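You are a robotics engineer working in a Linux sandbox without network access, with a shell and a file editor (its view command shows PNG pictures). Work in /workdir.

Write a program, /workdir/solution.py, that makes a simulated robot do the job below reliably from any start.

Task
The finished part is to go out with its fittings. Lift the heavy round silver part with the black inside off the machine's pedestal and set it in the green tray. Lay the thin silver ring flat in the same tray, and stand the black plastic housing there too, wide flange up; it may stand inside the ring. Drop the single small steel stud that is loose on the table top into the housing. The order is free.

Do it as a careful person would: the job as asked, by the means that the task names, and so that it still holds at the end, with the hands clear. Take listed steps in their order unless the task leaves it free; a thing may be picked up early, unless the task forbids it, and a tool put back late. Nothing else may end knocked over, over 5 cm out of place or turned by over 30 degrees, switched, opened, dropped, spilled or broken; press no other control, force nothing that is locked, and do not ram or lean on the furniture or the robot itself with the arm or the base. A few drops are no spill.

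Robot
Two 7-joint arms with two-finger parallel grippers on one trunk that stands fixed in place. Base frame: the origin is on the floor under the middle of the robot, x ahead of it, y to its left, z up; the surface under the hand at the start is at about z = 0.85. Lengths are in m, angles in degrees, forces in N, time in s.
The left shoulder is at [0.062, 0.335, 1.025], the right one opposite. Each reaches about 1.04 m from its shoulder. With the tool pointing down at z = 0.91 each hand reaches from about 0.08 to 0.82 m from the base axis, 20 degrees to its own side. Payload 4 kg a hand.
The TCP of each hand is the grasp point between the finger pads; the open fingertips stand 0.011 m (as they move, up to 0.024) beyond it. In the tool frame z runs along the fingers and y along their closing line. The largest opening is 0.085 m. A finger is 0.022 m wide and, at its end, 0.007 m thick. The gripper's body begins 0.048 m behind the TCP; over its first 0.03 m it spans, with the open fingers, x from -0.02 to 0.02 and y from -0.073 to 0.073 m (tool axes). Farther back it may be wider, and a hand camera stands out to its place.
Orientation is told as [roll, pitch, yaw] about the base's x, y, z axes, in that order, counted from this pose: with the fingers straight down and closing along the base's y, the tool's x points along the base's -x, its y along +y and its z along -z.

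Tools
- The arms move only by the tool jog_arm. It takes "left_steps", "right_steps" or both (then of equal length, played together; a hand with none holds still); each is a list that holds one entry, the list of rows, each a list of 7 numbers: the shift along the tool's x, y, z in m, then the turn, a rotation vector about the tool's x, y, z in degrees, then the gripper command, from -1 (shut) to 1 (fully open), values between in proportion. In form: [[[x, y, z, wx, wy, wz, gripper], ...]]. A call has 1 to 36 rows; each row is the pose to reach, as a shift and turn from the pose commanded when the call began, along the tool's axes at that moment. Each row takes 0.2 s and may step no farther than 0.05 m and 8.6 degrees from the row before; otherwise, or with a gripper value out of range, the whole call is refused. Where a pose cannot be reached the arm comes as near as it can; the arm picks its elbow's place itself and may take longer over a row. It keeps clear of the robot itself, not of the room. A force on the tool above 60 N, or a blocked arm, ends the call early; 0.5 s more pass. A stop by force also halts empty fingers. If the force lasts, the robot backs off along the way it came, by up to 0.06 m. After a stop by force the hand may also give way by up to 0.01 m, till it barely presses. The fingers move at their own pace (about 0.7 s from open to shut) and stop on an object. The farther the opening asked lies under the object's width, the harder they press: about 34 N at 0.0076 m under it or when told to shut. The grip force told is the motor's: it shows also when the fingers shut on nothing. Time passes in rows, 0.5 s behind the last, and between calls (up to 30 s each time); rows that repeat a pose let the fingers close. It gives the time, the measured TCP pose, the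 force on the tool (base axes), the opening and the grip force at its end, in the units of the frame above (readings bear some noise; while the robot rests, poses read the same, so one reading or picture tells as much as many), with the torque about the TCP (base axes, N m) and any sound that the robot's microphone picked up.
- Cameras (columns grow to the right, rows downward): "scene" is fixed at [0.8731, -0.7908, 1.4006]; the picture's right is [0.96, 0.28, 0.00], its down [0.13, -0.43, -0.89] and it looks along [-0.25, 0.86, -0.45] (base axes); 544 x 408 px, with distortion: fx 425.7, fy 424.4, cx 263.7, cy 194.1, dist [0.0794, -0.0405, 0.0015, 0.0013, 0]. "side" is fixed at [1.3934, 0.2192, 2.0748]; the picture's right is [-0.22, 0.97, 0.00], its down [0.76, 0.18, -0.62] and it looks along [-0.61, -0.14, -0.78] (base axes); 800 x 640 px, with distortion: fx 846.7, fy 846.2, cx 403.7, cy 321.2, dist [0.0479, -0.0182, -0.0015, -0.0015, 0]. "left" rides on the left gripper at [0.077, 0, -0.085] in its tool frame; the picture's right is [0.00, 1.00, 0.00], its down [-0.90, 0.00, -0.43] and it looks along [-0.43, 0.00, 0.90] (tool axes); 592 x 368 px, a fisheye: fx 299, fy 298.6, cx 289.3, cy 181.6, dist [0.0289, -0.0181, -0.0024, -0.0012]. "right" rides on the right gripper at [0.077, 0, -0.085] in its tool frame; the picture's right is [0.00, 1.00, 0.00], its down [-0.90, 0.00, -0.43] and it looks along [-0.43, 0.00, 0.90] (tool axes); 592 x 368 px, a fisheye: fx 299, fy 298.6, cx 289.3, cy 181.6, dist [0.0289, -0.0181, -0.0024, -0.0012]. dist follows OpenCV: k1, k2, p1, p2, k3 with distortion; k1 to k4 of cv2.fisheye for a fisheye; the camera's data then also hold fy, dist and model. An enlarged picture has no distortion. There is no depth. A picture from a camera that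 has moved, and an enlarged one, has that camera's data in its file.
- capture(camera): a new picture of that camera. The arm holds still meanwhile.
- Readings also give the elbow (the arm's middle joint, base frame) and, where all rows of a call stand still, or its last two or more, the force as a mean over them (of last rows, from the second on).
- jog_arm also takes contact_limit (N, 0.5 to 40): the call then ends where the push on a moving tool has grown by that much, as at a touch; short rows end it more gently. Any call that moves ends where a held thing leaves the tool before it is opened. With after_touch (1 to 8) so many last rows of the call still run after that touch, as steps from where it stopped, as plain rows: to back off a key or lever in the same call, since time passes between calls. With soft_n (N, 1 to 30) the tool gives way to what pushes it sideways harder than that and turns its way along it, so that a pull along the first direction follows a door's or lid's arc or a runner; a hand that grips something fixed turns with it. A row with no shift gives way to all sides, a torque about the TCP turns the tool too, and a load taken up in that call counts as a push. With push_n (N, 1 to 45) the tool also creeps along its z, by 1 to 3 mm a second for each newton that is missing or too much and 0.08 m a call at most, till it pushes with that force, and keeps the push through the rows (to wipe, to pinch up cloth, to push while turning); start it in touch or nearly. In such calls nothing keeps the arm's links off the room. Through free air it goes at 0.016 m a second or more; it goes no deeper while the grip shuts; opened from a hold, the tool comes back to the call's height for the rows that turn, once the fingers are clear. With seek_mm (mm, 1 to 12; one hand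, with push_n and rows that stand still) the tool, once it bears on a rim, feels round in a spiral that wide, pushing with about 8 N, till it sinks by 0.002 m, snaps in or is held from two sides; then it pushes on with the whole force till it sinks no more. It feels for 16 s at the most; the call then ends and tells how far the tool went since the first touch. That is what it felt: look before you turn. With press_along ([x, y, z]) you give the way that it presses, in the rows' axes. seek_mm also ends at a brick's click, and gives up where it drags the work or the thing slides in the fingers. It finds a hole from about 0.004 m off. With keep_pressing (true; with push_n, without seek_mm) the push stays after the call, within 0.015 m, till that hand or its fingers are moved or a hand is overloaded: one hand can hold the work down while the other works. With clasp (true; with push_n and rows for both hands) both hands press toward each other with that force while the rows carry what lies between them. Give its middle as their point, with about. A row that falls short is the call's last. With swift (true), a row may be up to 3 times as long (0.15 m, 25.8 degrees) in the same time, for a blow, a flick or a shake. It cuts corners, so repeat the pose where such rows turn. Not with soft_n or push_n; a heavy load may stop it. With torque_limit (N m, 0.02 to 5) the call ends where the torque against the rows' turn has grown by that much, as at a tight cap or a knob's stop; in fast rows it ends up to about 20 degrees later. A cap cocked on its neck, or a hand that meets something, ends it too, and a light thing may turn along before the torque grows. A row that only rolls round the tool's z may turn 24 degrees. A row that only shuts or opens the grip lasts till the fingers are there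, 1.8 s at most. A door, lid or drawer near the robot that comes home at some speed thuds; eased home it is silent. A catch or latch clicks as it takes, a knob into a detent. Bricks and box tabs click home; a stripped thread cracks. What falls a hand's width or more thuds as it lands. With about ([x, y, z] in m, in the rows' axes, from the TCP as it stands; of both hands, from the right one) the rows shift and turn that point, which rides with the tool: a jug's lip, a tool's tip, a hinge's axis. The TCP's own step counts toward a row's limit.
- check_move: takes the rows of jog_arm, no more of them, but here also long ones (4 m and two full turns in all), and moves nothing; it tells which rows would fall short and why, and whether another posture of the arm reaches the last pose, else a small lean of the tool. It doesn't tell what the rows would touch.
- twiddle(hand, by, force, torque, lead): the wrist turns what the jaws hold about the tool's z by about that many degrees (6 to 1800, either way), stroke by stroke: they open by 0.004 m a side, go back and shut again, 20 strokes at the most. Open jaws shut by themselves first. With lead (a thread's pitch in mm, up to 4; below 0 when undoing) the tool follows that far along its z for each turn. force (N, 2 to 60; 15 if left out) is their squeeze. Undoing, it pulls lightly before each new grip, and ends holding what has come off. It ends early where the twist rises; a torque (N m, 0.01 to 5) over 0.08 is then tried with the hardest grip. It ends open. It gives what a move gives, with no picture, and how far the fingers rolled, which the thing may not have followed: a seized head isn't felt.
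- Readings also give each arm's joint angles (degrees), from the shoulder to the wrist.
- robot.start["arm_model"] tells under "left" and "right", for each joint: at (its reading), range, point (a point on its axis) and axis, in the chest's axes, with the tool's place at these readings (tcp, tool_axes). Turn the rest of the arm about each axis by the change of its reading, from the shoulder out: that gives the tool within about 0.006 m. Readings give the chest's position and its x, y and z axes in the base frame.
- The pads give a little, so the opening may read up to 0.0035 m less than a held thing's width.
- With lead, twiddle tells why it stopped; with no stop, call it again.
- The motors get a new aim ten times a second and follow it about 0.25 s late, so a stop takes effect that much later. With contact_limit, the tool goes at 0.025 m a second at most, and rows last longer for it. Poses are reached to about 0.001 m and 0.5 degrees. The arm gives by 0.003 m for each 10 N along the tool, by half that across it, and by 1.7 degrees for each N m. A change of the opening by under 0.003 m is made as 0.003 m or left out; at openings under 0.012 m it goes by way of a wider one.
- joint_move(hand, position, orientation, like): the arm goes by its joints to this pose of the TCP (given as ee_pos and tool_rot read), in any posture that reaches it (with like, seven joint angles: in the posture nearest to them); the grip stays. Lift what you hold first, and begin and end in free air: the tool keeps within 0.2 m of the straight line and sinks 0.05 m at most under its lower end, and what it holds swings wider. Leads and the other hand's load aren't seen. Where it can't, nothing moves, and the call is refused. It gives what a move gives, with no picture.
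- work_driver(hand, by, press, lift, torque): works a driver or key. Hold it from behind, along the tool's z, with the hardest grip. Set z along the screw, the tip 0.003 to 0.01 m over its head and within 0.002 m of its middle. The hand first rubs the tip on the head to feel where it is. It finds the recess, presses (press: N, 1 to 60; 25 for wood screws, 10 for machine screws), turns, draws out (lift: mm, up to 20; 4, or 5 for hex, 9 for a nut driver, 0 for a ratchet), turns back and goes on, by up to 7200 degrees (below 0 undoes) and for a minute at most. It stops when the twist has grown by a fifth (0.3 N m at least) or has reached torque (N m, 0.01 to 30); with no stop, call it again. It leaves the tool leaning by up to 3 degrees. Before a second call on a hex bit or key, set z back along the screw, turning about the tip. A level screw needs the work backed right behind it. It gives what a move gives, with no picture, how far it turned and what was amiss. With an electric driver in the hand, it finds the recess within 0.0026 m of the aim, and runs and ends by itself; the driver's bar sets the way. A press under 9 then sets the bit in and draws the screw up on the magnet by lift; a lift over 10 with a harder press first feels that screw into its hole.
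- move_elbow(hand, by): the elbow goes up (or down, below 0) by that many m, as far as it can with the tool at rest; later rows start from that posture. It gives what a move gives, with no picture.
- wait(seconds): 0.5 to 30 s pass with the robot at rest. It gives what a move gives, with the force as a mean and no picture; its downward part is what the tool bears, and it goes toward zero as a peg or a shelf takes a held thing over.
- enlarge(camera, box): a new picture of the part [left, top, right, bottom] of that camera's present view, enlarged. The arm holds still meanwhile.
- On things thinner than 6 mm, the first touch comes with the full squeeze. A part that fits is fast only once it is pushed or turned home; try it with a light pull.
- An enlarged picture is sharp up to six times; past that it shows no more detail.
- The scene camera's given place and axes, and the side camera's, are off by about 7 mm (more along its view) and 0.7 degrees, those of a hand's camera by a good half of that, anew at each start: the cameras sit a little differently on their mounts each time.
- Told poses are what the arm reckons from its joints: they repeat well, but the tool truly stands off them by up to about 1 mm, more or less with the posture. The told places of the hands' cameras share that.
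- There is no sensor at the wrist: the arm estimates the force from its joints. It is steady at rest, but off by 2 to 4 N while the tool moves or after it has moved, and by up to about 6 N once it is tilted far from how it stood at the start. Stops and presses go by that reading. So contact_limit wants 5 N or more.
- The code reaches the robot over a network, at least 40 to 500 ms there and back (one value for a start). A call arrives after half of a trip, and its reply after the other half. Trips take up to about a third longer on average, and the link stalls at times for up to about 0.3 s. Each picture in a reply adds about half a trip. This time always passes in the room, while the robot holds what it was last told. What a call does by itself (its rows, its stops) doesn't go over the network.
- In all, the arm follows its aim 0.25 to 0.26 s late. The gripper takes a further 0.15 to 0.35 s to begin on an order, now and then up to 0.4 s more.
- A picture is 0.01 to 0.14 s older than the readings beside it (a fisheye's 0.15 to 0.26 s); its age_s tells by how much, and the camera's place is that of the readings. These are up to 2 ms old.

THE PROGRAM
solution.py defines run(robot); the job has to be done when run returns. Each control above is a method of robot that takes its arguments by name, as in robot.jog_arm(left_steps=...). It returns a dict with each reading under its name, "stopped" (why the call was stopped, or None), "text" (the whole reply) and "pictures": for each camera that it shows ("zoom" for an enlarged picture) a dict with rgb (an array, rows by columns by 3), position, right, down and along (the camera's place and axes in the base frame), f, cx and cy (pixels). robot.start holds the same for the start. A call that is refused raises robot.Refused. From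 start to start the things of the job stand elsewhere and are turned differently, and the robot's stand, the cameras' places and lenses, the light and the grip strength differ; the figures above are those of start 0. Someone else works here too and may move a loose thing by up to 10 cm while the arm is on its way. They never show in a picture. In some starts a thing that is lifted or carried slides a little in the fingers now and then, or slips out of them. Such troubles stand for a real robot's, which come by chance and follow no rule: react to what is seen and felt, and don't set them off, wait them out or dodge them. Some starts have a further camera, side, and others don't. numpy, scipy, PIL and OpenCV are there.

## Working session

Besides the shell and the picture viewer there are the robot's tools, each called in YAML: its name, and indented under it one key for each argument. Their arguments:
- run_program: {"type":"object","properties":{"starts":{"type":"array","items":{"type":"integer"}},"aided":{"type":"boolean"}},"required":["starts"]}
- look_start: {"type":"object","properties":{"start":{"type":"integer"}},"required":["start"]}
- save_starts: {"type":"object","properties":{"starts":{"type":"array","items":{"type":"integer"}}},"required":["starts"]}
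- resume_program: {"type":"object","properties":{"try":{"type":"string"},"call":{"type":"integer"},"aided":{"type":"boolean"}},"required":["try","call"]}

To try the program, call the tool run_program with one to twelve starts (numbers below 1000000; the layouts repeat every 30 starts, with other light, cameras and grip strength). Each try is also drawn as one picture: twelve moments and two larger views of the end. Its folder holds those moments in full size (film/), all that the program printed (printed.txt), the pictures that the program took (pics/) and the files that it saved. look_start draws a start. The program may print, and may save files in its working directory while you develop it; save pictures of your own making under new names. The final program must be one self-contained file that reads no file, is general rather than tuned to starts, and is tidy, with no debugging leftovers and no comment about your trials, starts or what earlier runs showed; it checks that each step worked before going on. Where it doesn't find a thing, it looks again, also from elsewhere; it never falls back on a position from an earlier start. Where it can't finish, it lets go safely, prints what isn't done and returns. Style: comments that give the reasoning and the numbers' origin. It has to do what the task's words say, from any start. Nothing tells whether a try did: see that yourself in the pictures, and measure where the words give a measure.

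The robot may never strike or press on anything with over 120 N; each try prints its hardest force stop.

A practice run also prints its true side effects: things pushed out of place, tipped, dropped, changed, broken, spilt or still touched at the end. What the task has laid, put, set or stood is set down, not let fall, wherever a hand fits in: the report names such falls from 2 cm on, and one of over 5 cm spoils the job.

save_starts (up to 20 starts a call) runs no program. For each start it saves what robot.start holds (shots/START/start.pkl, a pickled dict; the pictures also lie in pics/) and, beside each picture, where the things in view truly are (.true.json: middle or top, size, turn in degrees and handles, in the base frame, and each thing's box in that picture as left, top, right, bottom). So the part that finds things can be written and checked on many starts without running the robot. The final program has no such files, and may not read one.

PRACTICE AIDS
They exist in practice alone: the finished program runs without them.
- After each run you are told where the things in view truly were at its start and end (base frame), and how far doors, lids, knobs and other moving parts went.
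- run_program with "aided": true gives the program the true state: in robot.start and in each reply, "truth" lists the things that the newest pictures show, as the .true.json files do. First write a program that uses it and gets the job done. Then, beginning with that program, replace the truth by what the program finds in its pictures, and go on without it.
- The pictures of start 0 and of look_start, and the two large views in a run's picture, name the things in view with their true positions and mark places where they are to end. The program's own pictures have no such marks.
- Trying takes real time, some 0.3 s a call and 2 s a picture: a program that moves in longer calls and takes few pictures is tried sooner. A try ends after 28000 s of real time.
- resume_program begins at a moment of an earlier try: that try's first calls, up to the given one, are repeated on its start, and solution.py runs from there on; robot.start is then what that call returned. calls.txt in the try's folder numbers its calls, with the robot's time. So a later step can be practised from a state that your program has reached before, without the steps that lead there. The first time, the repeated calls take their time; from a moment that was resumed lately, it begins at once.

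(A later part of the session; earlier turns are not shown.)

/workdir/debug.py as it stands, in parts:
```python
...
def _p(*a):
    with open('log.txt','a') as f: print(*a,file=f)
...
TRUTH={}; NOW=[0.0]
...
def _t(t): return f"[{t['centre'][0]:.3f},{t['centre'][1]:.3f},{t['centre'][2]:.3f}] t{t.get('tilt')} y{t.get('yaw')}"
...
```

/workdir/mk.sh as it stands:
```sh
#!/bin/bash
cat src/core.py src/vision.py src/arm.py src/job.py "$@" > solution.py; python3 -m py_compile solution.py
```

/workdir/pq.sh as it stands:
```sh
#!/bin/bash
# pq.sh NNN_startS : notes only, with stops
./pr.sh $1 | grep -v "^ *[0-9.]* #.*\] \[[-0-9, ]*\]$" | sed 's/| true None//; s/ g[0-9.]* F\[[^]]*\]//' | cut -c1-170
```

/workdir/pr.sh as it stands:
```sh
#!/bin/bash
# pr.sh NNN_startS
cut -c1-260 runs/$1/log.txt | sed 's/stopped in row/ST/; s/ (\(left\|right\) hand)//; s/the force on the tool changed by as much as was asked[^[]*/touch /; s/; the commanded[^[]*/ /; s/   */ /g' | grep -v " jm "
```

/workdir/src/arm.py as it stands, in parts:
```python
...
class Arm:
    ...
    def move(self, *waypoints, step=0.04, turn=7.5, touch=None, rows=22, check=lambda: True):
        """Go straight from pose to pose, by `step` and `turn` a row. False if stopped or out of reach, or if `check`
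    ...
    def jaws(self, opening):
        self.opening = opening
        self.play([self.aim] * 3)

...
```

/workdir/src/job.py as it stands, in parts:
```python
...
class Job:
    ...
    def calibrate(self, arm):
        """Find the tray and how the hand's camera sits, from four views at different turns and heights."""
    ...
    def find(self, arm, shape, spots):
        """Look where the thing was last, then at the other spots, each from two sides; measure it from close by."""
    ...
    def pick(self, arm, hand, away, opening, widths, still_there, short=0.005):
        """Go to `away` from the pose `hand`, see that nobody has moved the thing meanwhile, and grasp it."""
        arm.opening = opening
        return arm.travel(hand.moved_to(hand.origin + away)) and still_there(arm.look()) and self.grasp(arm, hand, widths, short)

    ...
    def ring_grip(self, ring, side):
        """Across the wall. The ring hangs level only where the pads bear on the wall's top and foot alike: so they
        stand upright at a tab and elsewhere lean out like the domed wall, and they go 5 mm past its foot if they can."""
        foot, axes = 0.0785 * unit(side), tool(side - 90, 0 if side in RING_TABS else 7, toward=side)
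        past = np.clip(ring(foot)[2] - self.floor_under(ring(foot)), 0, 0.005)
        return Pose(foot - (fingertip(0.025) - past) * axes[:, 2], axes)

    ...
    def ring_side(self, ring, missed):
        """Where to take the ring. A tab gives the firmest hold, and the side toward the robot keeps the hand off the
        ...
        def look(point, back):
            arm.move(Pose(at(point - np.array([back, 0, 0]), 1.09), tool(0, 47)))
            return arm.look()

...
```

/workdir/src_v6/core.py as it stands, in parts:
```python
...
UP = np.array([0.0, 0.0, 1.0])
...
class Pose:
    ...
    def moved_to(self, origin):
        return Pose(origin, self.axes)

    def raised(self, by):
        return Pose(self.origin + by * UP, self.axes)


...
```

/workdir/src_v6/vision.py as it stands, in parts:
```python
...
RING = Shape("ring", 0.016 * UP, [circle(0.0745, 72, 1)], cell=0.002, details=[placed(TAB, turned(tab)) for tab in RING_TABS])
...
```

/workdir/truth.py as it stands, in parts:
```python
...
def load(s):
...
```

run_program:
  starts: [30,31,32,33,36,37,38,39]
  aided: true

```text
start 30: the program ran to its end; ended at 722 s after 454 calls; force stops 0; side effects: none; picture: runs/053_start30/film.png
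truly, at the start (base frame, m): round part middle [0.93, -0.135, 0.992], turned -90.0 degrees; outfeed tray top [0.415, 0.0, 0.854], turned -90.0 degrees; bezel ring middle [0.635, -0.253, 0.865], turned 176.0 degrees; plastic housing middle [0.488, 0.345, 0.9], turned -15.0 degrees; spare stud middle [0.395, -0.335, 0.86], turned -17.0 degrees; outfeed tray middle [0.415, 0.0, 0.862], turned -90.0 degrees
truly, at the end (base frame, m): round part middle [0.416, -0.088, 0.884], turned -21.0 degrees; outfeed tray top [0.415, 0.0, 0.854], turned -90.0 degrees; bezel ring middle [0.417, 0.082, 0.869], turned -140.0 degrees; plastic housing middle [0.408, 0.085, 0.904], turned -15.0 degrees; spare stud middle [0.41, 0.085, 0.868], turned -18.0 degrees
truly, parts that move: first chain link turns from -4 (shut) to 46 (open) degrees: 1.5 at the start, 1.5 to 2.7 on the way, 2.7 at the end; second chain link turns from -4 (shut) to 46 (open) degrees: -1.7 at the start, -4 to -1.7 on the way, -4 at the end; third chain link turns from -4 (shut) to 46 (open) degrees: 44.4 at the start, 44.4 to 45.6 on the way, 45.6 at the end; eighth chain link turns from -4 (shut) to 46 (open) degrees: 0 at the start, 0 to 0 on the way, 0 at the end; ninth chain link turns from -4 (shut) to 46 (open) degrees: 0 at the start, 0 to 0 on the way, 0 at the end; seventh chain link turns from -4 (shut) to 46 (open) degrees: -0 at the start, -0 to -0 on the way, -0 at the end; fourth chain link turns from -4 (shut) to 46 (open) degrees: 45.6 at the start, 45.6 to 45.6 on the way, 45.6 at the end; tenth chain link turns from -4 (shut) to 46 (open) degrees: 0 at the start, 0 to 0 on the way, 0 at the end

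start 31: the program ran to its end; ended at 559 s after 367 calls; force stops 0; side effects: none; picture: runs/053_start31/film.png
truly, at the start (base frame, m): round part middle [0.93, -0.135, 0.992], turned -90.0 degrees; outfeed tray top [0.412, 0.0, 0.854], turned -90.0 degrees; bezel ring middle [0.642, -0.12, 0.865], turned -90.0 degrees; plastic housing middle [0.422, 0.326, 0.9], turned -167.0 degrees; spare stud middle [0.317, -0.261, 0.86], turned -112.0 degrees; outfeed tray middle [0.412, 0.0, 0.862], turned -90.0 degrees
truly, at the end (base frame, m): round part middle [0.409, -0.089, 0.884], turned -5.0 degrees; outfeed tray top [0.412, 0.0, 0.854], turned -90.0 degrees; bezel ring middle [0.411, 0.083, 0.869], turned 20.0 degrees; plastic housing middle [0.42, 0.087, 0.904], turned -168.0 degrees; spare stud middle [0.416, 0.061, 0.868], turned -148.0 degrees
truly, parts that move: first chain link turns from -4 (shut) to 46 (open) degrees: 1.5 at the start, 1.5 to 2.7 on the way, 2.7 at the end; second chain link turns from -4 (shut) to 46 (open) degrees: -1.7 at the start, -4 to -1.7 on the way, -4 at the end; third chain link turns from -4 (shut) to 46 (open) degrees: 44.4 at the start, 44.4 to 45.5 on the way, 45.5 at the end; eighth chain link turns from -4 (shut) to 46 (open) degrees: 0 at the start, 0 to 0 on the way, 0 at the end; ninth chain link turns from -4 (shut) to 46 (open) degrees: 0 at the start, 0 to 0 on the way, 0 at the end; seventh chain link turns from -4 (shut) to 46 (open) degrees: -0 at the start, -0 to -0 on the way, -0 at the end; fourth chain link turns from -4 (shut) to 46 (open) degrees: 45.6 at the start, 45.6 to 45.6 on the way, 45.6 at the end; tenth chain link turns from -4 (shut) to 46 (open) degrees: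 0 at the start, 0 to 0 on the way, 0 at the end

start 32: the program ran to its end; ended at 704 s after 384 calls; force stops 0; side effects: none; picture: runs/053_start32/film.png
truly, at the start (base frame, m): round part middle [0.93, -0.085, 0.992], turned -90.0 degrees; outfeed tray top [0.421, 0.05, 0.854], turned -90.0 degrees; bezel ring middle [0.645, -0.162, 0.865], turned -83.0 degrees; plastic housing middle [0.307, 0.354, 0.9], turned 88.0 degrees; spare stud middle [0.294, -0.398, 0.86], turned -142.0 degrees; outfeed tray middle [0.421, 0.05, 0.862], turned -90.0 degrees
truly, at the end (base frame, m): round part middle [0.417, -0.039, 0.884], turned 7.0 degrees; outfeed tray top [0.421, 0.05, 0.854], turned -90.0 degrees; bezel ring middle [0.42, 0.134, 0.869], turned 20.0 degrees; plastic housing middle [0.416, 0.135, 0.904], turned 22.0 degrees; spare stud middle [0.419, 0.136, 0.868], turned -124.0 degrees
truly, parts that move: first chain link turns from -4 (shut) to 46 (open) degrees: 1.5 at the start, 1.5 to 2.7 on the way, 2.7 at the end; second chain link turns from -4 (shut) to 46 (open) degrees: -1.7 at the start, -4 to -1.7 on the way, -4 at the end; third chain link turns from -4 (shut) to 46 (open) degrees: 44.4 at the start, 44.4 to 45.5 on the way, 45.5 at the end; eighth chain link turns from -4 (shut) to 46 (open) degrees: 0 at the start, 0 to 0 on the way, 0 at the end; ninth chain link turns from -4 (shut) to 46 (open) degrees: 0 at the start, 0 to 0 on the way, 0 at the end; seventh chain link turns from -4 (shut) to 46 (open) degrees: -0 at the start, -0 to -0 on the way, -0 at the end; tenth chain link turns from -4 (shut) to 46 (open) degrees: 0 at the start, 0 to 0 on the way, 0 at the end; fourth chain link turns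 from -4 (shut) to 46 (open) degrees: 45.6 at the start, 45.6 to 45.6 on the way, 45.6 at the end

start 33: the program ran to its end; ended at 588 s after 374 calls; force stops 0; side effects: none; picture: runs/053_start33/film.png
truly, at the start (base frame, m): round part middle [0.93, -0.184, 0.992], turned -90.0 degrees; outfeed tray top [0.419, -0.05, 0.854], turned -90.0 degrees; bezel ring middle [0.642, -0.152, 0.865], turned 92.0 degrees; plastic housing middle [0.374, 0.299, 0.9], turned -13.0 degrees; spare stud middle [0.312, -0.412, 0.86], turned 13.0 degrees; outfeed tray middle [0.419, -0.05, 0.862], turned -90.0 degrees
truly, at the end (base frame, m): round part middle [0.416, -0.138, 0.884], turned -20.0 degrees; outfeed tray top [0.419, -0.05, 0.854], turned -90.0 degrees; bezel ring middle [0.42, 0.032, 0.869], turned 110.0 degrees; plastic housing middle [0.414, 0.038, 0.904], turned -13.0 degrees; spare stud middle [0.4, 0.025, 0.868], turned 74.0 degrees
truly, parts that move: first chain link turns from -4 (shut) to 46 (open) degrees: 1.5 at the start, 1.5 to 2.7 on the way, 2.7 at the end; second chain link turns from -4 (shut) to 46 (open) degrees: -1.7 at the start, -4 to -1.7 on the way, -4 at the end; third chain link turns from -4 (shut) to 46 (open) degrees: 44.4 at the start, 44.4 to 45.5 on the way, 45.5 at the end; fourth chain link turns from -4 (shut) to 46 (open) degrees: 45.6 at the start, 45.6 to 45.6 on the way, 45.6 at the end; eighth chain link turns from -4 (shut) to 46 (open) degrees: 0 at the start, 0 to 0 on the way, 0 at the end; seventh chain link turns from -4 (shut) to 46 (open) degrees: -0 at the start, -0 to -0 on the way, -0 at the end; ninth chain link turns from -4 (shut) to 46 (open) degrees: 0 at the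 start, 0 to 0 on the way, 0 at the end; sixth chain link turns from -4 (shut) to 46 (open) degrees: 44.5 at the start, 44.5 to 44.7 on the way, 44.6 at the end

start 36: the program ran to its end; ended at 668 s after 380 calls; force stops 0; side effects: none; picture: runs/053_start36/film.png
truly, at the start (base frame, m): round part middle [0.93, -0.085, 0.992], turned -90.0 degrees; outfeed tray top [0.408, 0.05, 0.854], turned -90.0 degrees; bezel ring middle [0.638, -0.07, 0.865], turned -90.0 degrees; plastic housing middle [0.432, 0.37, 0.9], turned 178.0 degrees; spare stud middle [0.433, -0.328, 0.86], turned 56.0 degrees; outfeed tray middle [0.408, 0.05, 0.862], turned -90.0 degrees
truly, at the end (base frame, m): round part middle [0.405, -0.039, 0.884], turned -15.0 degrees; outfeed tray top [0.408, 0.05, 0.854], turned -90.0 degrees; bezel ring middle [0.406, 0.132, 0.869], turned 20.0 degrees; plastic housing middle [0.416, 0.136, 0.904], turned 177.0 degrees; spare stud middle [0.407, 0.135, 0.864], turned -40.0 degrees; outfeed tray middle [0.408, 0.05, 0.862], turned -90.0 degrees
truly, parts that move: first chain link turns from -4 (shut) to 46 (open) degrees: 1.5 at the start, 1.5 to 2.7 on the way, 2.7 at the end; second chain link turns from -4 (shut) to 46 (open) degrees: -1.7 at the start, -4 to -1.7 on the way, -4 at the end; third chain link turns from -4 (shut) to 46 (open) degrees: 44.4 at the start, 44.4 to 45.4 on the way, 45.4 at the end; ninth chain link turns from -4 (shut) to 46 (open) degrees: 0 at the start, 0 to 0 on the way, 0 at the end; eighth chain link turns from -4 (shut) to 46 (open) degrees: 0 at the start, 0 to 0 on the way, 0 at the end; tenth chain link turns from -4 (shut) to 46 (open) degrees: 0 at the start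, 0 to 0 on the way, 0 at the end; seventh chain link turns from -4 (shut) to 46 (open) degrees: -0 at the start, -0 to -0 on the way, -0 at the end; fourth chain link turns from -4 (shut) to 46 (open) degrees: 45.6 at the start, 45.6 to 45.6 on the way, 45.6 at the end

start 37: the program ran to its end; ended at 639 s after 409 calls; force stops 0; side effects: none; picture: runs/053_start37/film.png
truly, at the start (base frame, m): round part middle [0.93, -0.135, 0.992], turned -90.0 degrees; outfeed tray top [0.309, 0.0, 0.854], turned -90.0 degrees; bezel ring middle [0.548, -0.103, 0.865], turned 6.0 degrees; plastic housing middle [0.346, 0.309, 0.9], turned -167.0 degrees; spare stud middle [0.397, -0.49, 0.86], turned 109.0 degrees; outfeed tray middle [0.309, 0.0, 0.862], turned -90.0 degrees
truly, at the end (base frame, m): round part middle [0.305, -0.091, 0.884], turned 29.0 degrees; outfeed tray top [0.309, 0.0, 0.854], turned -90.0 degrees; bezel ring middle [0.308, 0.083, 0.869], turned 20.0 degrees; plastic housing middle [0.316, 0.088, 0.904], turned -167.0 degrees; spare stud middle [0.312, 0.091, 0.868], turned 142.0 degrees
truly, parts that move: first chain link turns from -4 (shut) to 46 (open) degrees: 1.5 at the start, 1.5 to 2.7 on the way, 2.7 at the end; second chain link turns from -4 (shut) to 46 (open) degrees: -1.7 at the start, -4 to -1.7 on the way, -4 at the end; third chain link turns from -4 (shut) to 46 (open) degrees: 44.4 at the start, 44.4 to 45.5 on the way, 45.5 at the end; eleventh chain link turns from -4 (shut) to 46 (open) degrees: -0 at the start, -0 to -0 on the way, -0 at the end; tenth chain link turns from -4 (shut) to 46 (open) degrees: 0 at the start, 0 to 0 on the way, 0 at the end; twelfth chain link turns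 from -4 (shut) to 46 (open) degrees: -0 at the start, -0 to -0 on the way, -0 at the end; ninth chain link turns from -4 (shut) to 46 (open) degrees: 0 at the start, 0 to 0 on the way, 0 at the end; last chain link turns from -4 (shut) to 46 (open) degrees: -0 at the start, -0 to -0 on the way, -0 at the end

start 38: the program ran to its end; ended at 578 s after 385 calls; force stops 0; side effects: none; picture: runs/053_start38/film.png
truly, at the start (base frame, m): round part middle [0.93, -0.134, 0.992], turned -90.0 degrees; outfeed tray top [0.406, 0.0, 0.854], turned -90.0 degrees; bezel ring middle [0.636, -0.12, 0.865], turned -90.0 degrees; plastic housing middle [0.38, 0.316, 0.9], turned 10.0 degrees; spare stud middle [0.316, -0.383, 0.86], turned -43.0 degrees; outfeed tray middle [0.406, 0.0, 0.862], turned -90.0 degrees
truly, at the end (base frame, m): round part middle [0.406, -0.085, 0.884], turned 22.0 degrees; outfeed tray top [0.406, 0.0, 0.854], turned -90.0 degrees; bezel ring middle [0.405, 0.084, 0.869], turned 20.0 degrees; plastic housing middle [0.4, 0.086, 0.904], turned 12.0 degrees; spare stud middle [0.398, 0.097, 0.864], turned -109.0 degrees
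truly, parts that move: first chain link turns from -4 (shut) to 46 (open) degrees: 1.5 at the start, 1.5 to 2.7 on the way, 2.7 at the end; second chain link turns from -4 (shut) to 46 (open) degrees: -1.7 at the start, -4 to -1.7 on the way, -4 at the end; third chain link turns from -4 (shut) to 46 (open) degrees: 44.4 at the start, 44.4 to 45.5 on the way, 45.5 at the end; eighth chain link turns from -4 (shut) to 46 (open) degrees: 0 at the start, 0 to 0 on the way, 0 at the end; ninth chain link turns from -4 (shut) to 46 (open) degrees: 0 at the start, 0 to 0 on the way, 0 at the end; seventh chain link turns from -4 (shut) to 46 (open) degrees: -0 at the start, -0 to -0 on the way, -0 at the end; fourth chain link turns from -4 (shut) to 46 (open) degrees: 45.6 at the start, 45.6 to 45.6 on the way, 45.6 at the end; tenth chain link turns from -4 (shut) to 46 (open) degrees: 0 at the start, 0 to 0 on the way, 0 at the end

start 39: the program ran to its end; ended at 773 s after 399 calls; force stops 0; side effects: none; picture: runs/053_start39/film.png
truly, at the start (base frame, m): round part middle [0.93, -0.185, 0.992], turned -90.0 degrees; outfeed tray top [0.429, -0.05, 0.854], turned -90.0 degrees; bezel ring middle [0.646, -0.256, 0.865], turned 93.0 degrees; plastic housing middle [0.428, 0.232, 0.9], turned 174.0 degrees; spare stud middle [0.309, -0.321, 0.86], turned 0.0 degrees; outfeed tray middle [0.429, -0.05, 0.862], turned -90.0 degrees
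truly, at the end (base frame, m): round part middle [0.426, -0.139, 0.884], turned -23.0 degrees; outfeed tray top [0.429, -0.05, 0.854], turned -90.0 degrees; bezel ring middle [0.429, 0.033, 0.869], turned 111.0 degrees; plastic housing middle [0.435, 0.037, 0.904], turned 173.0 degrees; spare stud middle [0.444, 0.041, 0.864], turned -63.0 degrees
truly, parts that move: first chain link turns from -4 (shut) to 46 (open) degrees: 1.5 at the start, 1.5 to 2.7 on the way, 2.7 at the end; second chain link turns from -4 (shut) to 46 (open) degrees: -1.7 at the start, -4 to -1.7 on the way, -4 at the end; third chain link turns from -4 (shut) to 46 (open) degrees: 44.4 at the start, 44.4 to 45.5 on the way, 45.5 at the end; fourth chain link turns from -4 (shut) to 46 (open) degrees: 45.6 at the start, 45.6 to 45.6 on the way, 45.6 at the end; eighth chain link turns from -4 (shut) to 46 (open) degrees: 0 at the start, 0 to 0 on the way, 0 at the end; seventh chain link turns from -4 (shut) to 46 (open) degrees: -0 at the start, -0 to -0 on the way, -0 at the end; ninth chain link turns from -4 (shut) to 46 (open) degrees: 0 at the start, 0 to 0 on the way, 0 at the end; sixth chain link turns from -4 (shut) to 46 (open) degrees: 44.5 at the start, 44.5 to 44.7 on the way, 44.6 at the end
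```

```bash
cd /workdir; cp -r src src_v7; for s in 30 31 32 33 36 37 38 39; do echo "== $s"; cat runs/053_start$s/printed.txt; ./pq.sh 053_start$s | grep -A2 "=== drop" | grep -v "^--\|inside\| #" | cut -c1-150;  done
```

```text
== 30
=== drop stud at [ 0.4117 -0.096 0.9099]
 418.2 stud stud: [ 0.4116 -0.0961 0.876 ] t0.0 y0.0 [ 0.4126 -0.0981 0.862 ] | true [0.412,-0.095,0.864] t0 y-18.0
=== drop part at [ 0.5519 -0.1481 0.9409]
 579.4 sighting round part: [ 0.5573 -0.1497 0.8172] t6.3 y170.5 0.6583 | true [0.554,-0.145,0.894] t11 y-22.0
== 31
=== drop stud at [0.4162 0.06 0.9996]
 306.4 arc ring: [0.4119 0.0788 0.854 ] t0.0 y89.9 1.0 1.0 | true [0.411,0.083,0.869] t0 y20.0
=== drop part at [ 0.5212 -0.1265 0.937 ]
 395.5 sighting round part: [ 0.5367 -0.1262 0.8208] t4.6 y123.8 0.7417 | true [0.532,-0.123,0.897] t13 y-8.0
 405.0 measured round part: [ 0.5277 -0.1207 0.8706] t13.5 y34.3 0.8083 | true [0.532,-0.123,0.897] t13 y-8.0
== 32
=== drop stud at [ 0.3727 -0.1632 0.9098]
 391.7 stud stud: [ 0.3726 -0.1649 0.862 ] t0.0 y0.0 [ 0.3766 -0.1639 0.862 ] | true [0.374,-0.164,0.860] t0 y-138.0
=== drop part at [ 0.4593 -0.0528 0.9357]
 544.9 sighting round part: [ 0.4686 -0.0467 0.8724] t11.2 y49.6 0.875 | true [0.457,-0.047,0.895] t9 y7.0
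== 33
=== drop stud at [ 0.4204 -0.1134 0.9256]
 324.5 stud stud: [ 0.4212 -0.1093 0.866 ] t0.0 y0.0 [ 0.4202 -0.1113 0.862 ] | true [0.424,-0.109,0.860] t79 y92.0
=== drop part at [ 0.5555 -0.1853 0.9399]
 448.2 sighting round part: [ 0.5415 -0.2066 0.9156] t40.9 y116.3 0.6833 | true [0.559,-0.184,0.895] t11 y-20.0
 464.2 measured round part: [ 0.5553 -0.1818 0.868 ] t11.9 y141.5 0.8487 | true [0.559,-0.184,0.895] t11 y-20.0
== 36
=== drop stud at [ 0.4087 -0.0006 1.0001]
 374.5 stud stud: [ 0.4088 -0.0007 0.874 ] t0.0 y0.0 [ 0.4098 -0.0007 0.862 ] | true [0.409,0.001,0.864] t0 y22.0
=== drop part at [ 0.5364 -0.0846 0.9364]
 514.5 sighting round part: [ 0.5317 -0.0801 0.8197] t12.7 y-63.1 0.7083 | true [0.541,-0.081,0.895] t12 y-14.0
== 37
=== drop stud at [ 0.4552 -0.5019 0.9104]
 357.9 stud stud: [ 0.4554 -0.5048 0.864 ] t0.0 y0.0 [ 0.4554 -0.5028 0.862 ] | true [0.456,-0.503,0.860] t0 y115.0
=== drop part at [ 0.3932 -0.1068 0.9375]
 492.8 in hand round part: [ 0.3931 -0.1104 0.9051] t7.0 y131.7 0.4458 [0. 0. 0.] | true [0.391,-0.107,0.904] t0 y29.0
== 38
=== drop stud at [ 0.3626 -0.2163 0.9097]
 313.5 stud stud: [ 0.3506 -0.2193 0.864 ] t0.0 y0.0 [ 0.3526 -0.2183 0.862 ] | true [0.354,-0.219,0.856] t78 y-78.0
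=== drop part at [ 0.4258 -0.0951 0.9374]
 430.9 in hand round part: [ 0.4387 -0.0955 0.8813] t18.3 y119.2 0.7636 [ 0.0005 0.0031 -0.018 ] | true [0.424,-0.092,0.894] t8 y18.0
== 39
=== drop stud at [ 0.314 -0.3081 0.9103]
 412.9 stud stud: [ 0.3129 -0.3084 0.866 ] t0.0 y0.0 [ 0.3139 -0.3064 0.862 ] | true [0.315,-0.308,0.860] t0 y0.0
=== drop part at [ 0.5834 -0.1944 0.9411]
 570.6 sighting round part: [ 0.6163 -0.1785 0.906 ] t33.7 y138.9 0.6 | true [0.586,-0.190,0.894] t10 y-25.0
 588.4 measured round part: [ 0.5796 -0.1892 0.8683] t12.2 y-162.0 0.8583 | true [0.586,-0.190,0.894] t10 y-25.0
```

```bash
cd /workdir && ls runs | grep -E "start(4|12|18|19|25|34|42|48|49|55|64|72|78|79|85|94)$" | tr '\n' ' '; ls shots | tr '\n' ' '; ls *.png *.py | tr '\n' ' '
```

```text
017_start4 018_start34 019_start4 020_start4 021_start4 022_start4 024_start4 036_start18 040_start18 0 1 10 11 12 13 14 15 16 17 18 19 2 20 21 22 23 24 25 26 27 28 29 3 4 5 6 7 8 9 bench.py cam.py cap.py debug.py dev.py ds.py e1.py e10.py e11.py e12.py e13.py e2.py e3.py e4.py e5.py e6.py e7.py e8.py e9.py g1.py g10.py g11.py g2.py g3.py g4.py g5.py g6.py g7.py g8.py g9.py h1.py h2.py h3.py h4.py h5.py h6.py kin.py lib0.py m.png mont.py off.py s1.py s2.py s3.py s4.py solution.py t1.py t10.py t11.py t12.py t13.py t14.py t15.py t16.py t17.py t18.py t19.py t2.py t20.py t21.py t3.py t4.py t5.py t6.py t7.py t8.py t9.py truth.py x1.py x10.py x11.py x12.py x13.py x14.py x15.py x16.py x2.py x3.py x4.py x5.py x6.py x7.py x8.py x9.py 
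```

```bash
cd /workdir && for r in 018_start34 019_start4 020_start4 021_start4 022_start4 024_start4 036_start18 040_start18; do echo $r: $(ls runs/$r | tr '\n' ' ') $(ls runs/$r/pics | wc -l); done; ls shots/4/pics; ls runs/021_start4/pics | tail -12; ls runs/022_start4/pics | tail -12; ls runs/024_start4/pics | tail; cat mont.py
```

```text
018_start34: calls.txt film film.png pics printed.txt solution.py survey.pkl 48
019_start4: calls.txt film film.png pics printed.txt solution.py 146
020_start4: calls.txt film film.png pics printed.txt solution.py 4
021_start4: calls.txt film film.png pics printed.txt solution.py 4
022_start4: calls.txt film film.png pics printed.txt solution.py 6
024_start4: calls.txt film film.png pics printed.txt solution.py 6
036_start18: calls.txt film film.png log.txt pics printed.txt solution.py 142
040_start18: calls.txt film film.png log.txt pics printed.txt solution.py 54
000_left.json
000_left.png
000_left.true.json
000_right.json
000_right.png
000_right.true.json
000_scene.json
000_scene.png
000_scene.true.json
000_side.json
000_side.png
000_side.true.json
069_right.json
069_right.png
070_scene.json
070_scene.png
079_right.json
079_right.png
080_scene.json
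080_scene.png
081_zoom.json
081_zoom.png
084_right.json
084_right.png
085_zoom.json
085_zoom.png
086_zoom.json
086_zoom.png
import sys
from PIL import Image, ImageDraw
# usage: mont.py out cols cellw files...
out,cols,cw=sys.argv[1],int(sys.argv[2]),int(sys.argv[3]); fs=sys.argv[4:]
ims=[Image.open(f).convert('RGB') for f in fs]
ims=[i.resize((cw,int(i.height*cw/i.width)),Image.LANCZOS) for i in ims]
rows=[ims[k:k+cols] for k in range(0,len(ims),cols)]
H=sum(max(i.height for i in r) for r in rows)
W=Image.new('RGB',(cols*cw,H)); y=0;n=0
for r in rows:
    for k,i in enumerate(r):
        W.paste(i,(k*cw,y)); ImageDraw.Draw(W).text((k*cw+3,y+3),'/'.join(fs[n].split('/')[-3::2]),fill=(255,255,0)); n+=1
    y+=max(i.height for i in r)
W.save(out)
```

```bash
cd /workdir && python3 mont.py m.png 2 640 runs/024_start4/pics/081_zoom.png runs/024_start4/pics/085_zoom.png runs/024_start4/pics/086_zoom.png runs/024_start4/pics/084_right.png; python3 - <<'E'
import json
for s in (4,12,18,19,25):
    t=json.load(open(f'/workdir/shots/{s}/pics/000_scene.true.json'))
    t=t if isinstance(t,list) else t.get('things',t)
    print(s,[(x['name'],x.get('centre') or x.get('top'),x.get('yaw')) for x in t if 'ring' in x['name'] or 'round' in x['name']], [x['name'] for x in t] if s==4 else '')
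E
```

```text
4 [('round part', [0.93, -0.135, 0.992], -90.0), ('bezel ring', [0.647, -0.072, 0.865], -7.0)] ['round part', 'outfeed tray', 'bezel ring', 'plastic housing', 'spare stud', 'outfeed tray']
12 [('round part', [0.93, -0.135, 0.992], -90.0), ('bezel ring', [0.633, -0.071, 0.865], -84.0)] 
18 [('round part', [0.98, -0.084, 0.992], -90.0), ('bezel ring', [0.65, -0.021, 0.865], -90.0)] 
19 [('round part', [0.98, -0.135, 0.992], -90.0), ('bezel ring', [0.672, -0.077, 0.865], 6.0)] 
25 [('round part', [0.98, -0.085, 0.992], -90.0), ('bezel ring', [0.659, -0.026, 0.865], 94.0)] Traceback (most recent call last):
  File "/workdir/mont.py", line 5, in <module>
    ims=[Image.open(f).convert('RGB') for f in fs]
         ~~~~~~~~~~^^^
    fp = builtins.open(filename, "rb")
FileNotFoundError: [Errno 2] No such file or directory: 'runs/024_start4/pics/081_zoom.png'
```

View /workdir/m.png

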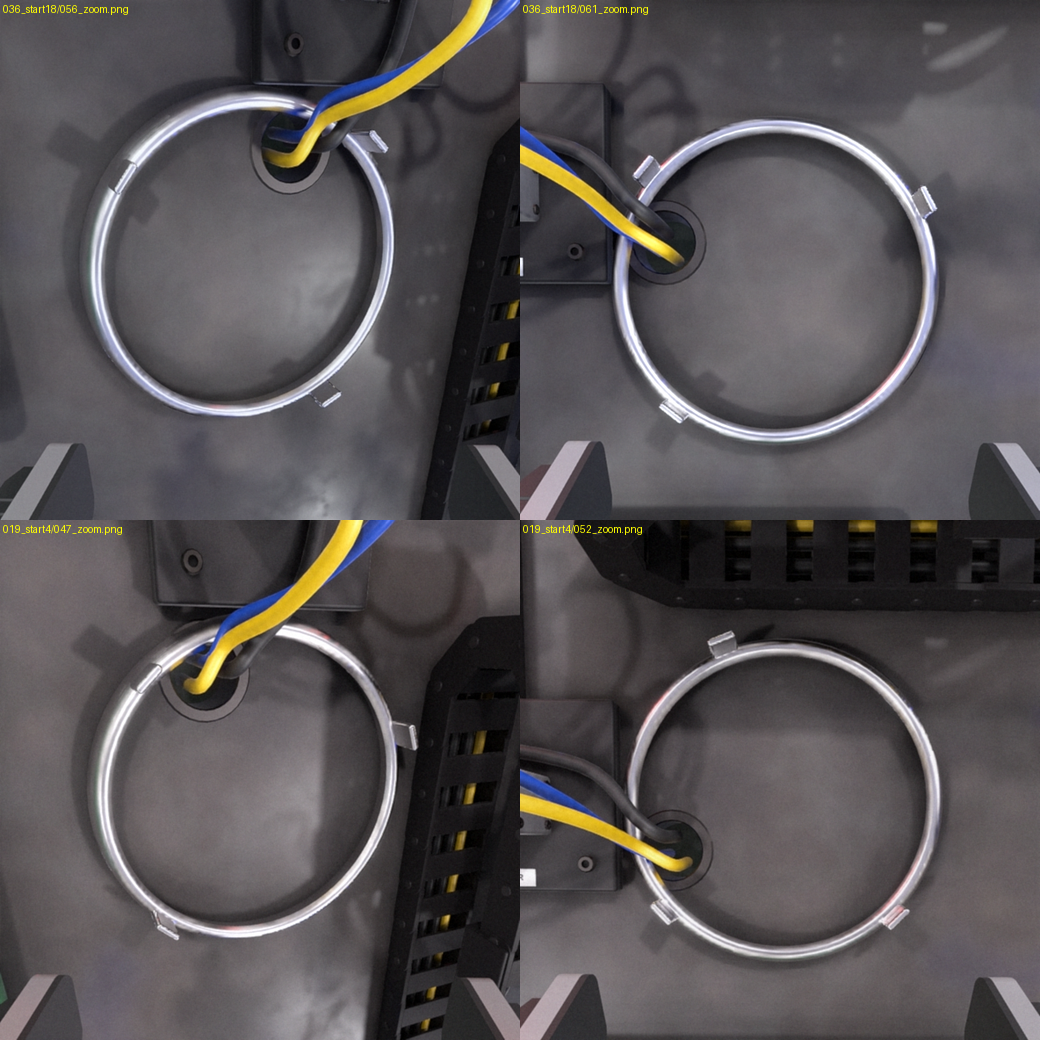

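```bash
cd /workdir && for r in 020 021 022 024; do echo "== $r"; cut -c1-200 runs/${r}_start4/printed.txt | head -24; done; ls runs/02[0-4]_start4/pics/*.png
```

```text
== 020
start [0.547, -0.0636, 1.0207] [-0.5, 14.1, -178.8] 0.0851 [1.4, 0.5, 0.1] [-0.03, 0.24, 0.02]
y0 True [0.547, -0.0713, 1.0211] [-0.6, 14.1, -178.7] 0.0 [1.3, -0.1, -1.1] [0.1, 0.2, -0.01]
y1 True [0.547, -0.0793, 1.0207] [-0.6, 14.1, -178.7] 0.0 [-0.3, 0.9, -2.0] [-0.07, 0.05, -0.1]
y2 True [0.5472, -0.087, 1.0202] [-0.6, 14.1, -178.7] 0.0 [0.1, 0.7, -1.9] [-0.05, 0.09, -0.04]
y3 True [0.5469, -0.0955, 1.0213] [-0.6, 14.1, -178.7] 0.0 [-0.4, 2.3, -1.8] [-0.2, 0.01, -0.1]
y4 True [0.5467, -0.1036, 1.0207] [-0.6, 14.1, -178.7] 0.0 [1.6, 0.3, -1.4] [0.04, 0.32, -0.04]
y5 True [0.5463, -0.1114, 1.0209] [-0.6, 14.1, -178.7] 0.0 [-0.7, 0.8, -1.7] [-0.01, -0.03, 0.01]
y6 True [0.5471, -0.1192, 1.0207] [-0.6, 14.1, -178.7] 0.0 [0.4, 0.5, -1.6] [0.05, 0.11, 0.03]
y7 True [0.5462, -0.1275, 1.0205] [-0.6, 14.1, -178.7] 0.0 [0.7, 0.1, -0.8] [0.06, 0.23, 0.0]
y8 True [0.547, -0.135, 1.0205] [-0.6, 14.1, -178.7] 0.0 [0.2, 1.8, -1.6] [-0.05, 0.12, -0.16]
y9 True [0.5469, -0.1433, 1.0204] [-0.6, 14.1, -178.7] 0.0 [0.3, 1.2, -0.6] [0.06, 0.14, -0.14]
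y10 True [0.5464, -0.1512, 1.0204] [-0.6, 14.1, -178.7] 0.0 [2.2, 1.0, -0.6] [0.11, 0.38, -0.04]
y11 True [0.5466, -0.1599, 1.0208] [-0.6, 14.1, -178.7] 0.0 [1.5, 0.7, -0.4] [0.06, 0.32, -0.24]
== 021
start [0.5721, -0.0941, 0.8767] [-11.6, 0.0, -73.7] 0.008 [-0.9, 1.0, -0.6] [0.22, 0.3, 0.06]
y0 False [0.5718, -0.0942, 0.8768] [-11.7, 0.3, -73.8] 0.008 [-1.6, -0.5, -0.5] [0.32, 0.42, 0.13]
== 022
start [0.5721, -0.0941, 0.8767] [-11.6, 0.0, -73.7] 0.008 [-0.9, 1.0, -0.6] [0.22, 0.3, 0.06]
up [0.5723, -0.0942, 0.8767] [-11.7, 0.0, -73.7] 0.008 [-1.1, 1.1, -2.3] [0.3, 0.38, 0.03]
y0 True [0.5721, -0.0944, 0.8769] [-11.6, 0.0, -73.4] 0.008 [0.2, 4.8, -4.2] [0.25, 0.33, 0.13]
y1 True [0.5715, -0.0956, 0.877] [-11.5, 0.3, -73.0] 0.008 [0.1, 8.9, -4.0] [0.25, 0.18, 0.24]
y2 True [0.5711, -0.0973, 0.8776] [-11.3, 0.5, -72.5] 0.008 [0.7, 12.0, -4.3] [0.3, 0.4, 0.35]
y3 True [0.5706, -0.0991, 0.8775] [-11.2, 0.8, -72.2] 0.0084 [1.2, 13.6, -4.1] [0.41, 0.51, 0.53]
== 024
start [0.5721, -0.0941, 0.8767] [-11.6, 0.0, -73.7] 0.008 [-0.9, 1.0, -0.6] [0.22, 0.3, 0.06]
up [0.569, -0.0893, 0.8786] [-11.7, -0.2, -74.1] 0.008 [0.0, -4.1, -5.4] [0.33, 0.42, -0.2]
z0 True [0.5685, -0.0893, 0.8829] [-12.0, -0.4, -74.0] 0.008 [0.4, -3.5, -6.7] [0.19, 0.67, -0.13]
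z1 True [0.568, -0.0893, 0.888] [-11.9, -0.3, -74.1] 0.0084 [0.4, -2.6, -6.5] [0.06, 0.51, -0.23]
z2 True [0.568, -0.0891, 0.8931] [-11.9, -0.3, -74.0] 0.0084 [0.6, -1.1, -6.7] [-0.03, 0.56, -0.11]
z3 True [0.5685, -0.0885, 0.8977] [-11.9, -0.3, -73.8] 0.0087 [1.0, 0.9, -7.3] [-0.21, 0.7, -0.04]
z4 True [0.5681, -0.0885, 0.9028] [-11.9, -0.3, -73.8] 0.0087 [0.2, 0.1, -6.2] [-0.16, 0.59, -0.01]
z5 False [0.5688, -0.0887, 0.91] [-11.2, -0.2, -74.0] 0.0 [1.2, -1.0, -0.7] [0.19, 0.23, -0.04]
runs/020_start4/pics/111_right.png
runs/020_start4/pics/112_scene.png
runs/021_start4/pics/069_right.png
runs/021_start4/pics/070_scene.png
runs/022_start4/pics/079_right.png
runs/022_start4/pics/080_scene.png
runs/022_start4/pics/081_zoom.png
runs/024_start4/pics/084_right.png
runs/024_start4/pics/085_zoom.png
runs/024_start4/pics/086_zoom.png
```

```bash
cd /workdir && python3 mont.py m.png 2 560 runs/022_start4/pics/081_zoom.png runs/024_start4/pics/085_zoom.png runs/024_start4/pics/086_zoom.png runs/024_start4/pics/084_right.png; tail -30 runs/024_start4/solution.py
```

```text
        axes = tool(roll, lean, toward=azimuth_of(way))
        self.opening = FULL_OPENING
        self.travel(Pose(point - distance * axes[:, 2], axes))
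        return self.look()

    def zoom(self, view, point, radius):
        """The ball about `point`, enlarged from the present view."""
        reach = view.focal[0] * radius / np.linalg.norm(point - view.position)
        size = np.array(view.rgb.shape[1::-1]) - 1
        middle = np.clip(view.project(point), 20, size - 20)
        box = np.r_[np.maximum(middle - reach, 0), np.minimum(middle + reach, size)]
        reply = self.robot.enlarge(camera=self.side, box=[int(b) for b in box])
        return View(reply["pictures"]["zoom"], self.mount, self.width)



np.set_printoptions(precision=4,suppress=True,linewidth=220)
def run(robot):
    arm=Arm(robot,'right'); arm.opening=0
    def rep(tag):
        r=robot.wait(seconds=0.5); print(tag,r['right_ee_pos'],r['right_tool_rot'],r['right_grip_width'],r['right_force'],r['right_ft_torque']); return np.array(r['right_force'])
    rep('start')
    arm.move(arm.aim.nudged([-0.004,0.006,0.003,0,0,0])); rep('up')
    for k in range(14):
        ok=arm.move(arm.aim.raised(0.005),step=0.002)
        F=rep(f'z{k} {ok}')
        if not ok or np.linalg.norm(F)>12: break
    v=arm.look()
    robot.enlarge(camera='side',box=[270,340,430,480])
    robot.enlarge(camera='scene',box=[200,200,320,300])
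```

View /workdir/m.png

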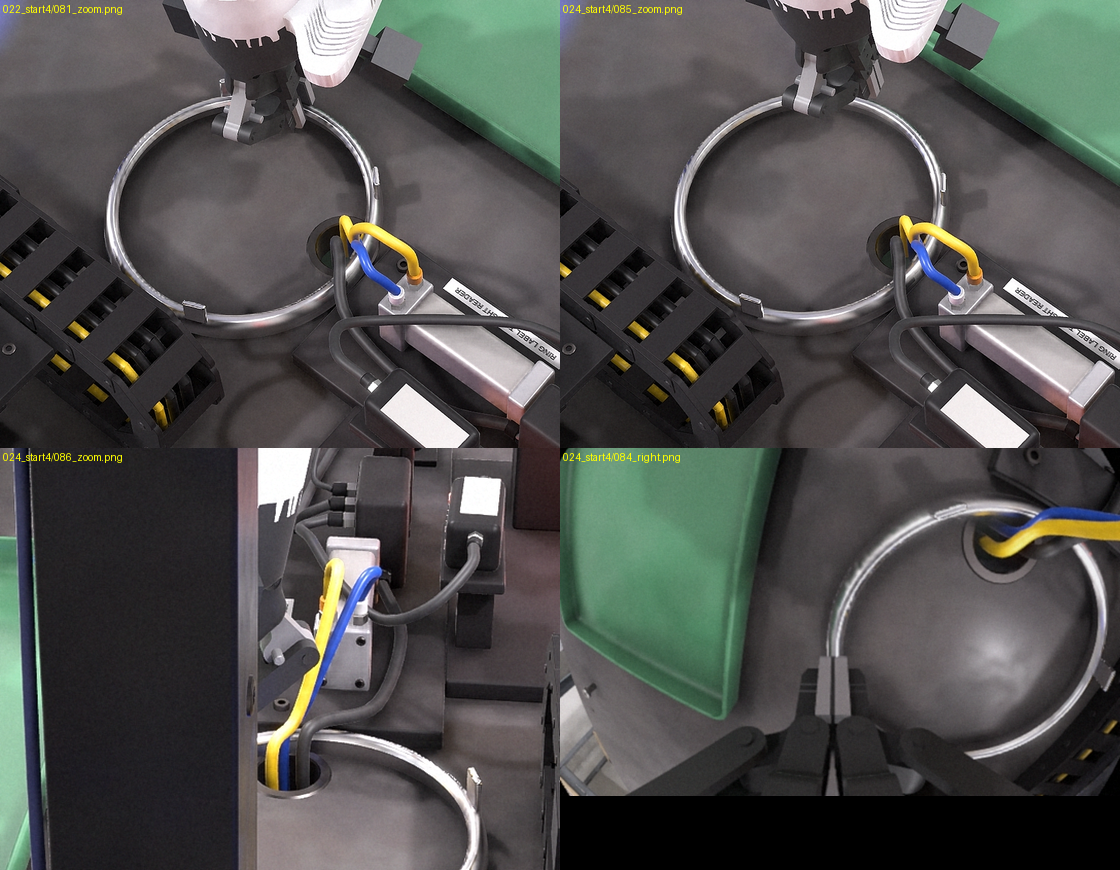

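```bash
cd /workdir && ./pr.sh 036_start18 | grep -n "ring\| r \[" | cut -c1-210 | head -30; cat runs/036_start18/printed.txt | head
```

```text
2: 40.2 #19 r [ 0.357 -0.0366 1.1449] [2.0, -0.1, 0.4] w0.0853 g0.0 F[1.4, -0.8, 0.6] ['right OOR: row 10 (row 10: joint 6, 7 at its end (1 is at the shoulder); short by 0.037 m and 2.0 degrees)'] [-95, -46, -6
3: 41.4 #20 r [ 0.3574 -0.038 1.1485] [2.2, -0.1, 0.3] w0.0853 g0.1 F[0.5, 0.6, -0.3] ['right OOR: row 1 (row 1: joint 6, 7 at its end (1 is at the shoulder); short by 0.027 m and 0.0 degrees)'] [-95, -45, -69,
5: 89.5 sighting ring: [ 0.6487 -0.0244 0.8535] t2.4 y-90.0 0.8958 | true None
6: 101.7 measured ring: [ 0.6486 -0.0212 0.8499] t0.7 y-89.8 0.875 | true None
22: 268.8 #122 r [ 0.5429 -0.19 0.8765] [0.0, -0.1, -90.0] w0.0136 g25.3 F[1.8, 0.2, 0.8] [15, 36, -2, 89, 2, 55, 72]
23: 276.9 #123 r [0.4177 0.1686 0.9993] [0.1, -0.2, -90.0] w0.0136 g26.3 F[1.6, -1.3, 0.4] [53, 46, -5, 46, 3, 88, 34]
24: 278.1 #124 r [0.4176 0.1824 1.0001] [0.1, -0.2, -90.1] w0.0136 g25.0 F[0.5, -0.2, -0.1] [54, 48, -4, 42, 4, 90, 33]
26: 285.0 #127 r [0.418 0.1831 0.9206] [0.0, -0.1, -90.0] w0.0136 g26.4 F[0.0, -1.0, 1.8] [53, 50, -5, 53, 4, 78, 33]
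30: 314.9 #144 r [ 0.9101 -0.087 1.0899] [0.1, 47.1, -180.0] w0.0848 g0.1 F[-0.3, -0.5, 0.9] [25, 59, 20, 21, -2, 56, -21]
31: 325.1 #149 r [ 0.9625 -0.149 1.0124] [0.3, 51.9, 168.2] w0.0304 g0.9 F[-1.0, 1.7, 2.9] ST 13: touch [23, 68, 27, 19, 3, 50, -36]
32: 327.2 #150 r [ 0.9621 -0.1496 1.015 ] [0.1, 51.8, 168.1] w0.0196 g25.6 F[0.4, 1.8, 2.7] [23, 68, 26, 18, 3, 50, -36]
33: 330.8 #151 r [ 0.9154 -0.1687 1.015 ] [-0.6, 52.3, 167.3] w0.0184 g25.3 F[4.8, 1.3, 3.3] [29, 56, 29, 48, 5, 34, -38]
36: 350.0 #162 r [ 0.8634 -0.107 1.0899] [-0.5, 47.1, 179.6] w0.0853 g0.0 F[-0.9, 0.0, 0.4] [44, 67, 101, 48, -86, 66, 8]
37: 359.3 #167 r [ 0.9295 -0.106 1.0143] [-5.8, 52.1, 175.8] w0.0692 g0.1 F[-0.8, 0.1, 2.3] ST 12: touch [40, 75, 97, 46, -94, 54, 8]
38: 361.4 #168 r [ 0.9288 -0.106 1.0155] [-4.8, 51.9, 176.5] w0.0616 g25.3 F[0.7, 0.3, 2.9] [40, 75, 97, 45, -94, 54, 8]
39: 364.1 #169 r [ 0.9285 -0.1077 1.0354] [0.1, 52.4, -180.0] w0.0152 g26.0 F[-0.8, 1.7, 0.7] ST 3: the held thing left the tool [39, 74, 99, 42, -90, 55, 5]
40: 365.6 #170 r [ 0.9285 -0.1077 1.0354] [0.1, 52.4, 180.0] w0.0152 g25.8 F[-0.7, 2.0, 1.2] [39, 74, 99, 42, -90, 55, 5]
41: 367.9 #171 r [ 0.9281 -0.1075 1.0347] [-0.6, 54.3, 179.4] w0.0152 g26.2 F[-1.0, 2.6, 21.9] [41, 74, 98, 46, -91, 52, 8]
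44: 384.3 #182 r [ 0.8663 -0.1079 1.0901] [-0.3, 47.2, 179.9] w0.0853 g0.1 F[1.9, 0.7, -0.5] [44, 68, 102, 48, -87, 67, 8]
45: 393.3 #187 r [ 0.9318 -0.1076 1.0143] [-5.5, 51.5, 176.0] w0.0692 g0.0 F[0.5, 0.8, 4.0] ST 12: touch [38, 75, 98, 44, -95, 55, 7]
46: 395.7 #188 r [ 0.9308 -0.1074 1.0152] [-5.5, 51.5, 175.9] w0.0616 g25.7 F[1.0, 0.2, 4.1] [39, 75, 98, 44, -94, 55, 7]
47: 397.2 #189 r [ 0.9311 -0.1056 1.0179] [-0.4, 52.3, 179.7] w0.0616 g25.8 F[-1.6, 1.7, -7.9] [39, 76, 99, 43, -92, 55, 6]
48: 399.0 #190 r [ 0.924 -0.1115 1.038 ] [0.1, 53.5, 180.0] w0.0 g21.0 F[-1.9, 1.6, 2.3] ST 2: the held thing left the tool [41, 74, 99, 46, -92, 54, 8]
49: 400.6 #191 r [ 0.9241 -0.1116 1.0379] [0.1, 53.5, 179.9] w0.0 g20.8 F[-2.0, 1.6, 2.4] [41, 74, 99, 46, -92, 54, 8]
50: 403.4 #192 r [ 0.9248 -0.1106 1.0943] [0.3, 53.3, -179.9] w0.0 g20.5 F[-1.3, -0.3, 1.2] [37, 70, 100, 36, -87, 59, 2]
53: 414.7 #201 r [ 0.8713 -0.1108 1.0862] [0.5, 46.7, -179.8] w0.0853 g0.0 F[-0.8, 0.1, 0.0] [43, 68, 101, 46, -86, 67, 7]
54: 423.6 #206 r [ 0.9366 -0.1102 1.0139] [-6.9, 51.0, 174.6] w0.0692 g0.4 F[1.8, 0.9, 2.8] ST 11: touch [37, 74, 96, 42, -93, 55, 6]
55: 425.5 #207 r [ 0.9359 -0.1119 1.0155] [-7.0, 51.0, 174.4] w0.0616 g26.2 F[-2.8, -1.3, 4.2] [37, 74, 95, 42, -93, 54, 6]
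56: 427.0 #208 r [ 0.9366 -0.1082 1.0182] [-0.8, 52.5, 179.8] w0.0616 g26.5 F[-2.9, 1.8, -7.9] [38, 75, 97, 42, -90, 54, 6]
57: 428.6 #209 r [ 0.9211 -0.1167 1.0187] [0.8, 52.3, -179.2] w0.0616 g25.5 F[1.2, 2.0, -8.0] [41, 74, 96, 48, -91, 53, 11]
Not done: the ring lies round hoses that go into the table, and cannot be taken without undoing them
```

```bash
cd /workdir && cat > x17.py <<'E'

hoses_inside=lambda views,ring: False
def _run(robot):
    job=Job(robot); arm=job.right
    job.calibrate(arm)
    ring=job.find(arm,RING,[[0.58,-0.18]])
    side=job.ring_side(ring,[]); grip=job.ring_grip(ring,side)
    _p('side',side,(ring.yaw+side)%360)
    if not job.pick(arm,ring@grip,0.036*UP,0.025,(0.004,0.013),lambda v:True): _p('no grip'); return
    def rep(tag,pic=False):
        r=robot.wait(seconds=0.5)
        if pic: arm.look()
        t=TRUTH['bezel ring']
        _p(tag,r['right_ee_pos'],r['right_grip_width'],r['right_force'],r['right_ft_torque'],_t(t) if pic else ''); return np.array(r['right_force'])
    F0=rep('start',True); home=arm.aim
    for name,d,n in (('-y',[0,-0.003,0],10),('-x',[-0.003,0,0],10),('up',[0,0,0.004],12)):
        arm.move(home.raised(0.002),step=0.004)
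        for k in range(n):
            ok=arm.move(arm.aim.moved_to(arm.aim.origin+d),step=0.002)
            F=rep(f'{name}{k} {ok}',k%3==2)
            if not ok or np.linalg.norm(F-F0)>9: break
        rep('end '+name,True)
        robot.enlarge(camera='scene',box=[200,170,340,300])
    arm.move(home,step=0.004); arm.jaws(0.025); arm.move(arm.aim.raised(0.04))
E
./mk.sh debug.py x17.py
```

```text
(no output)
```

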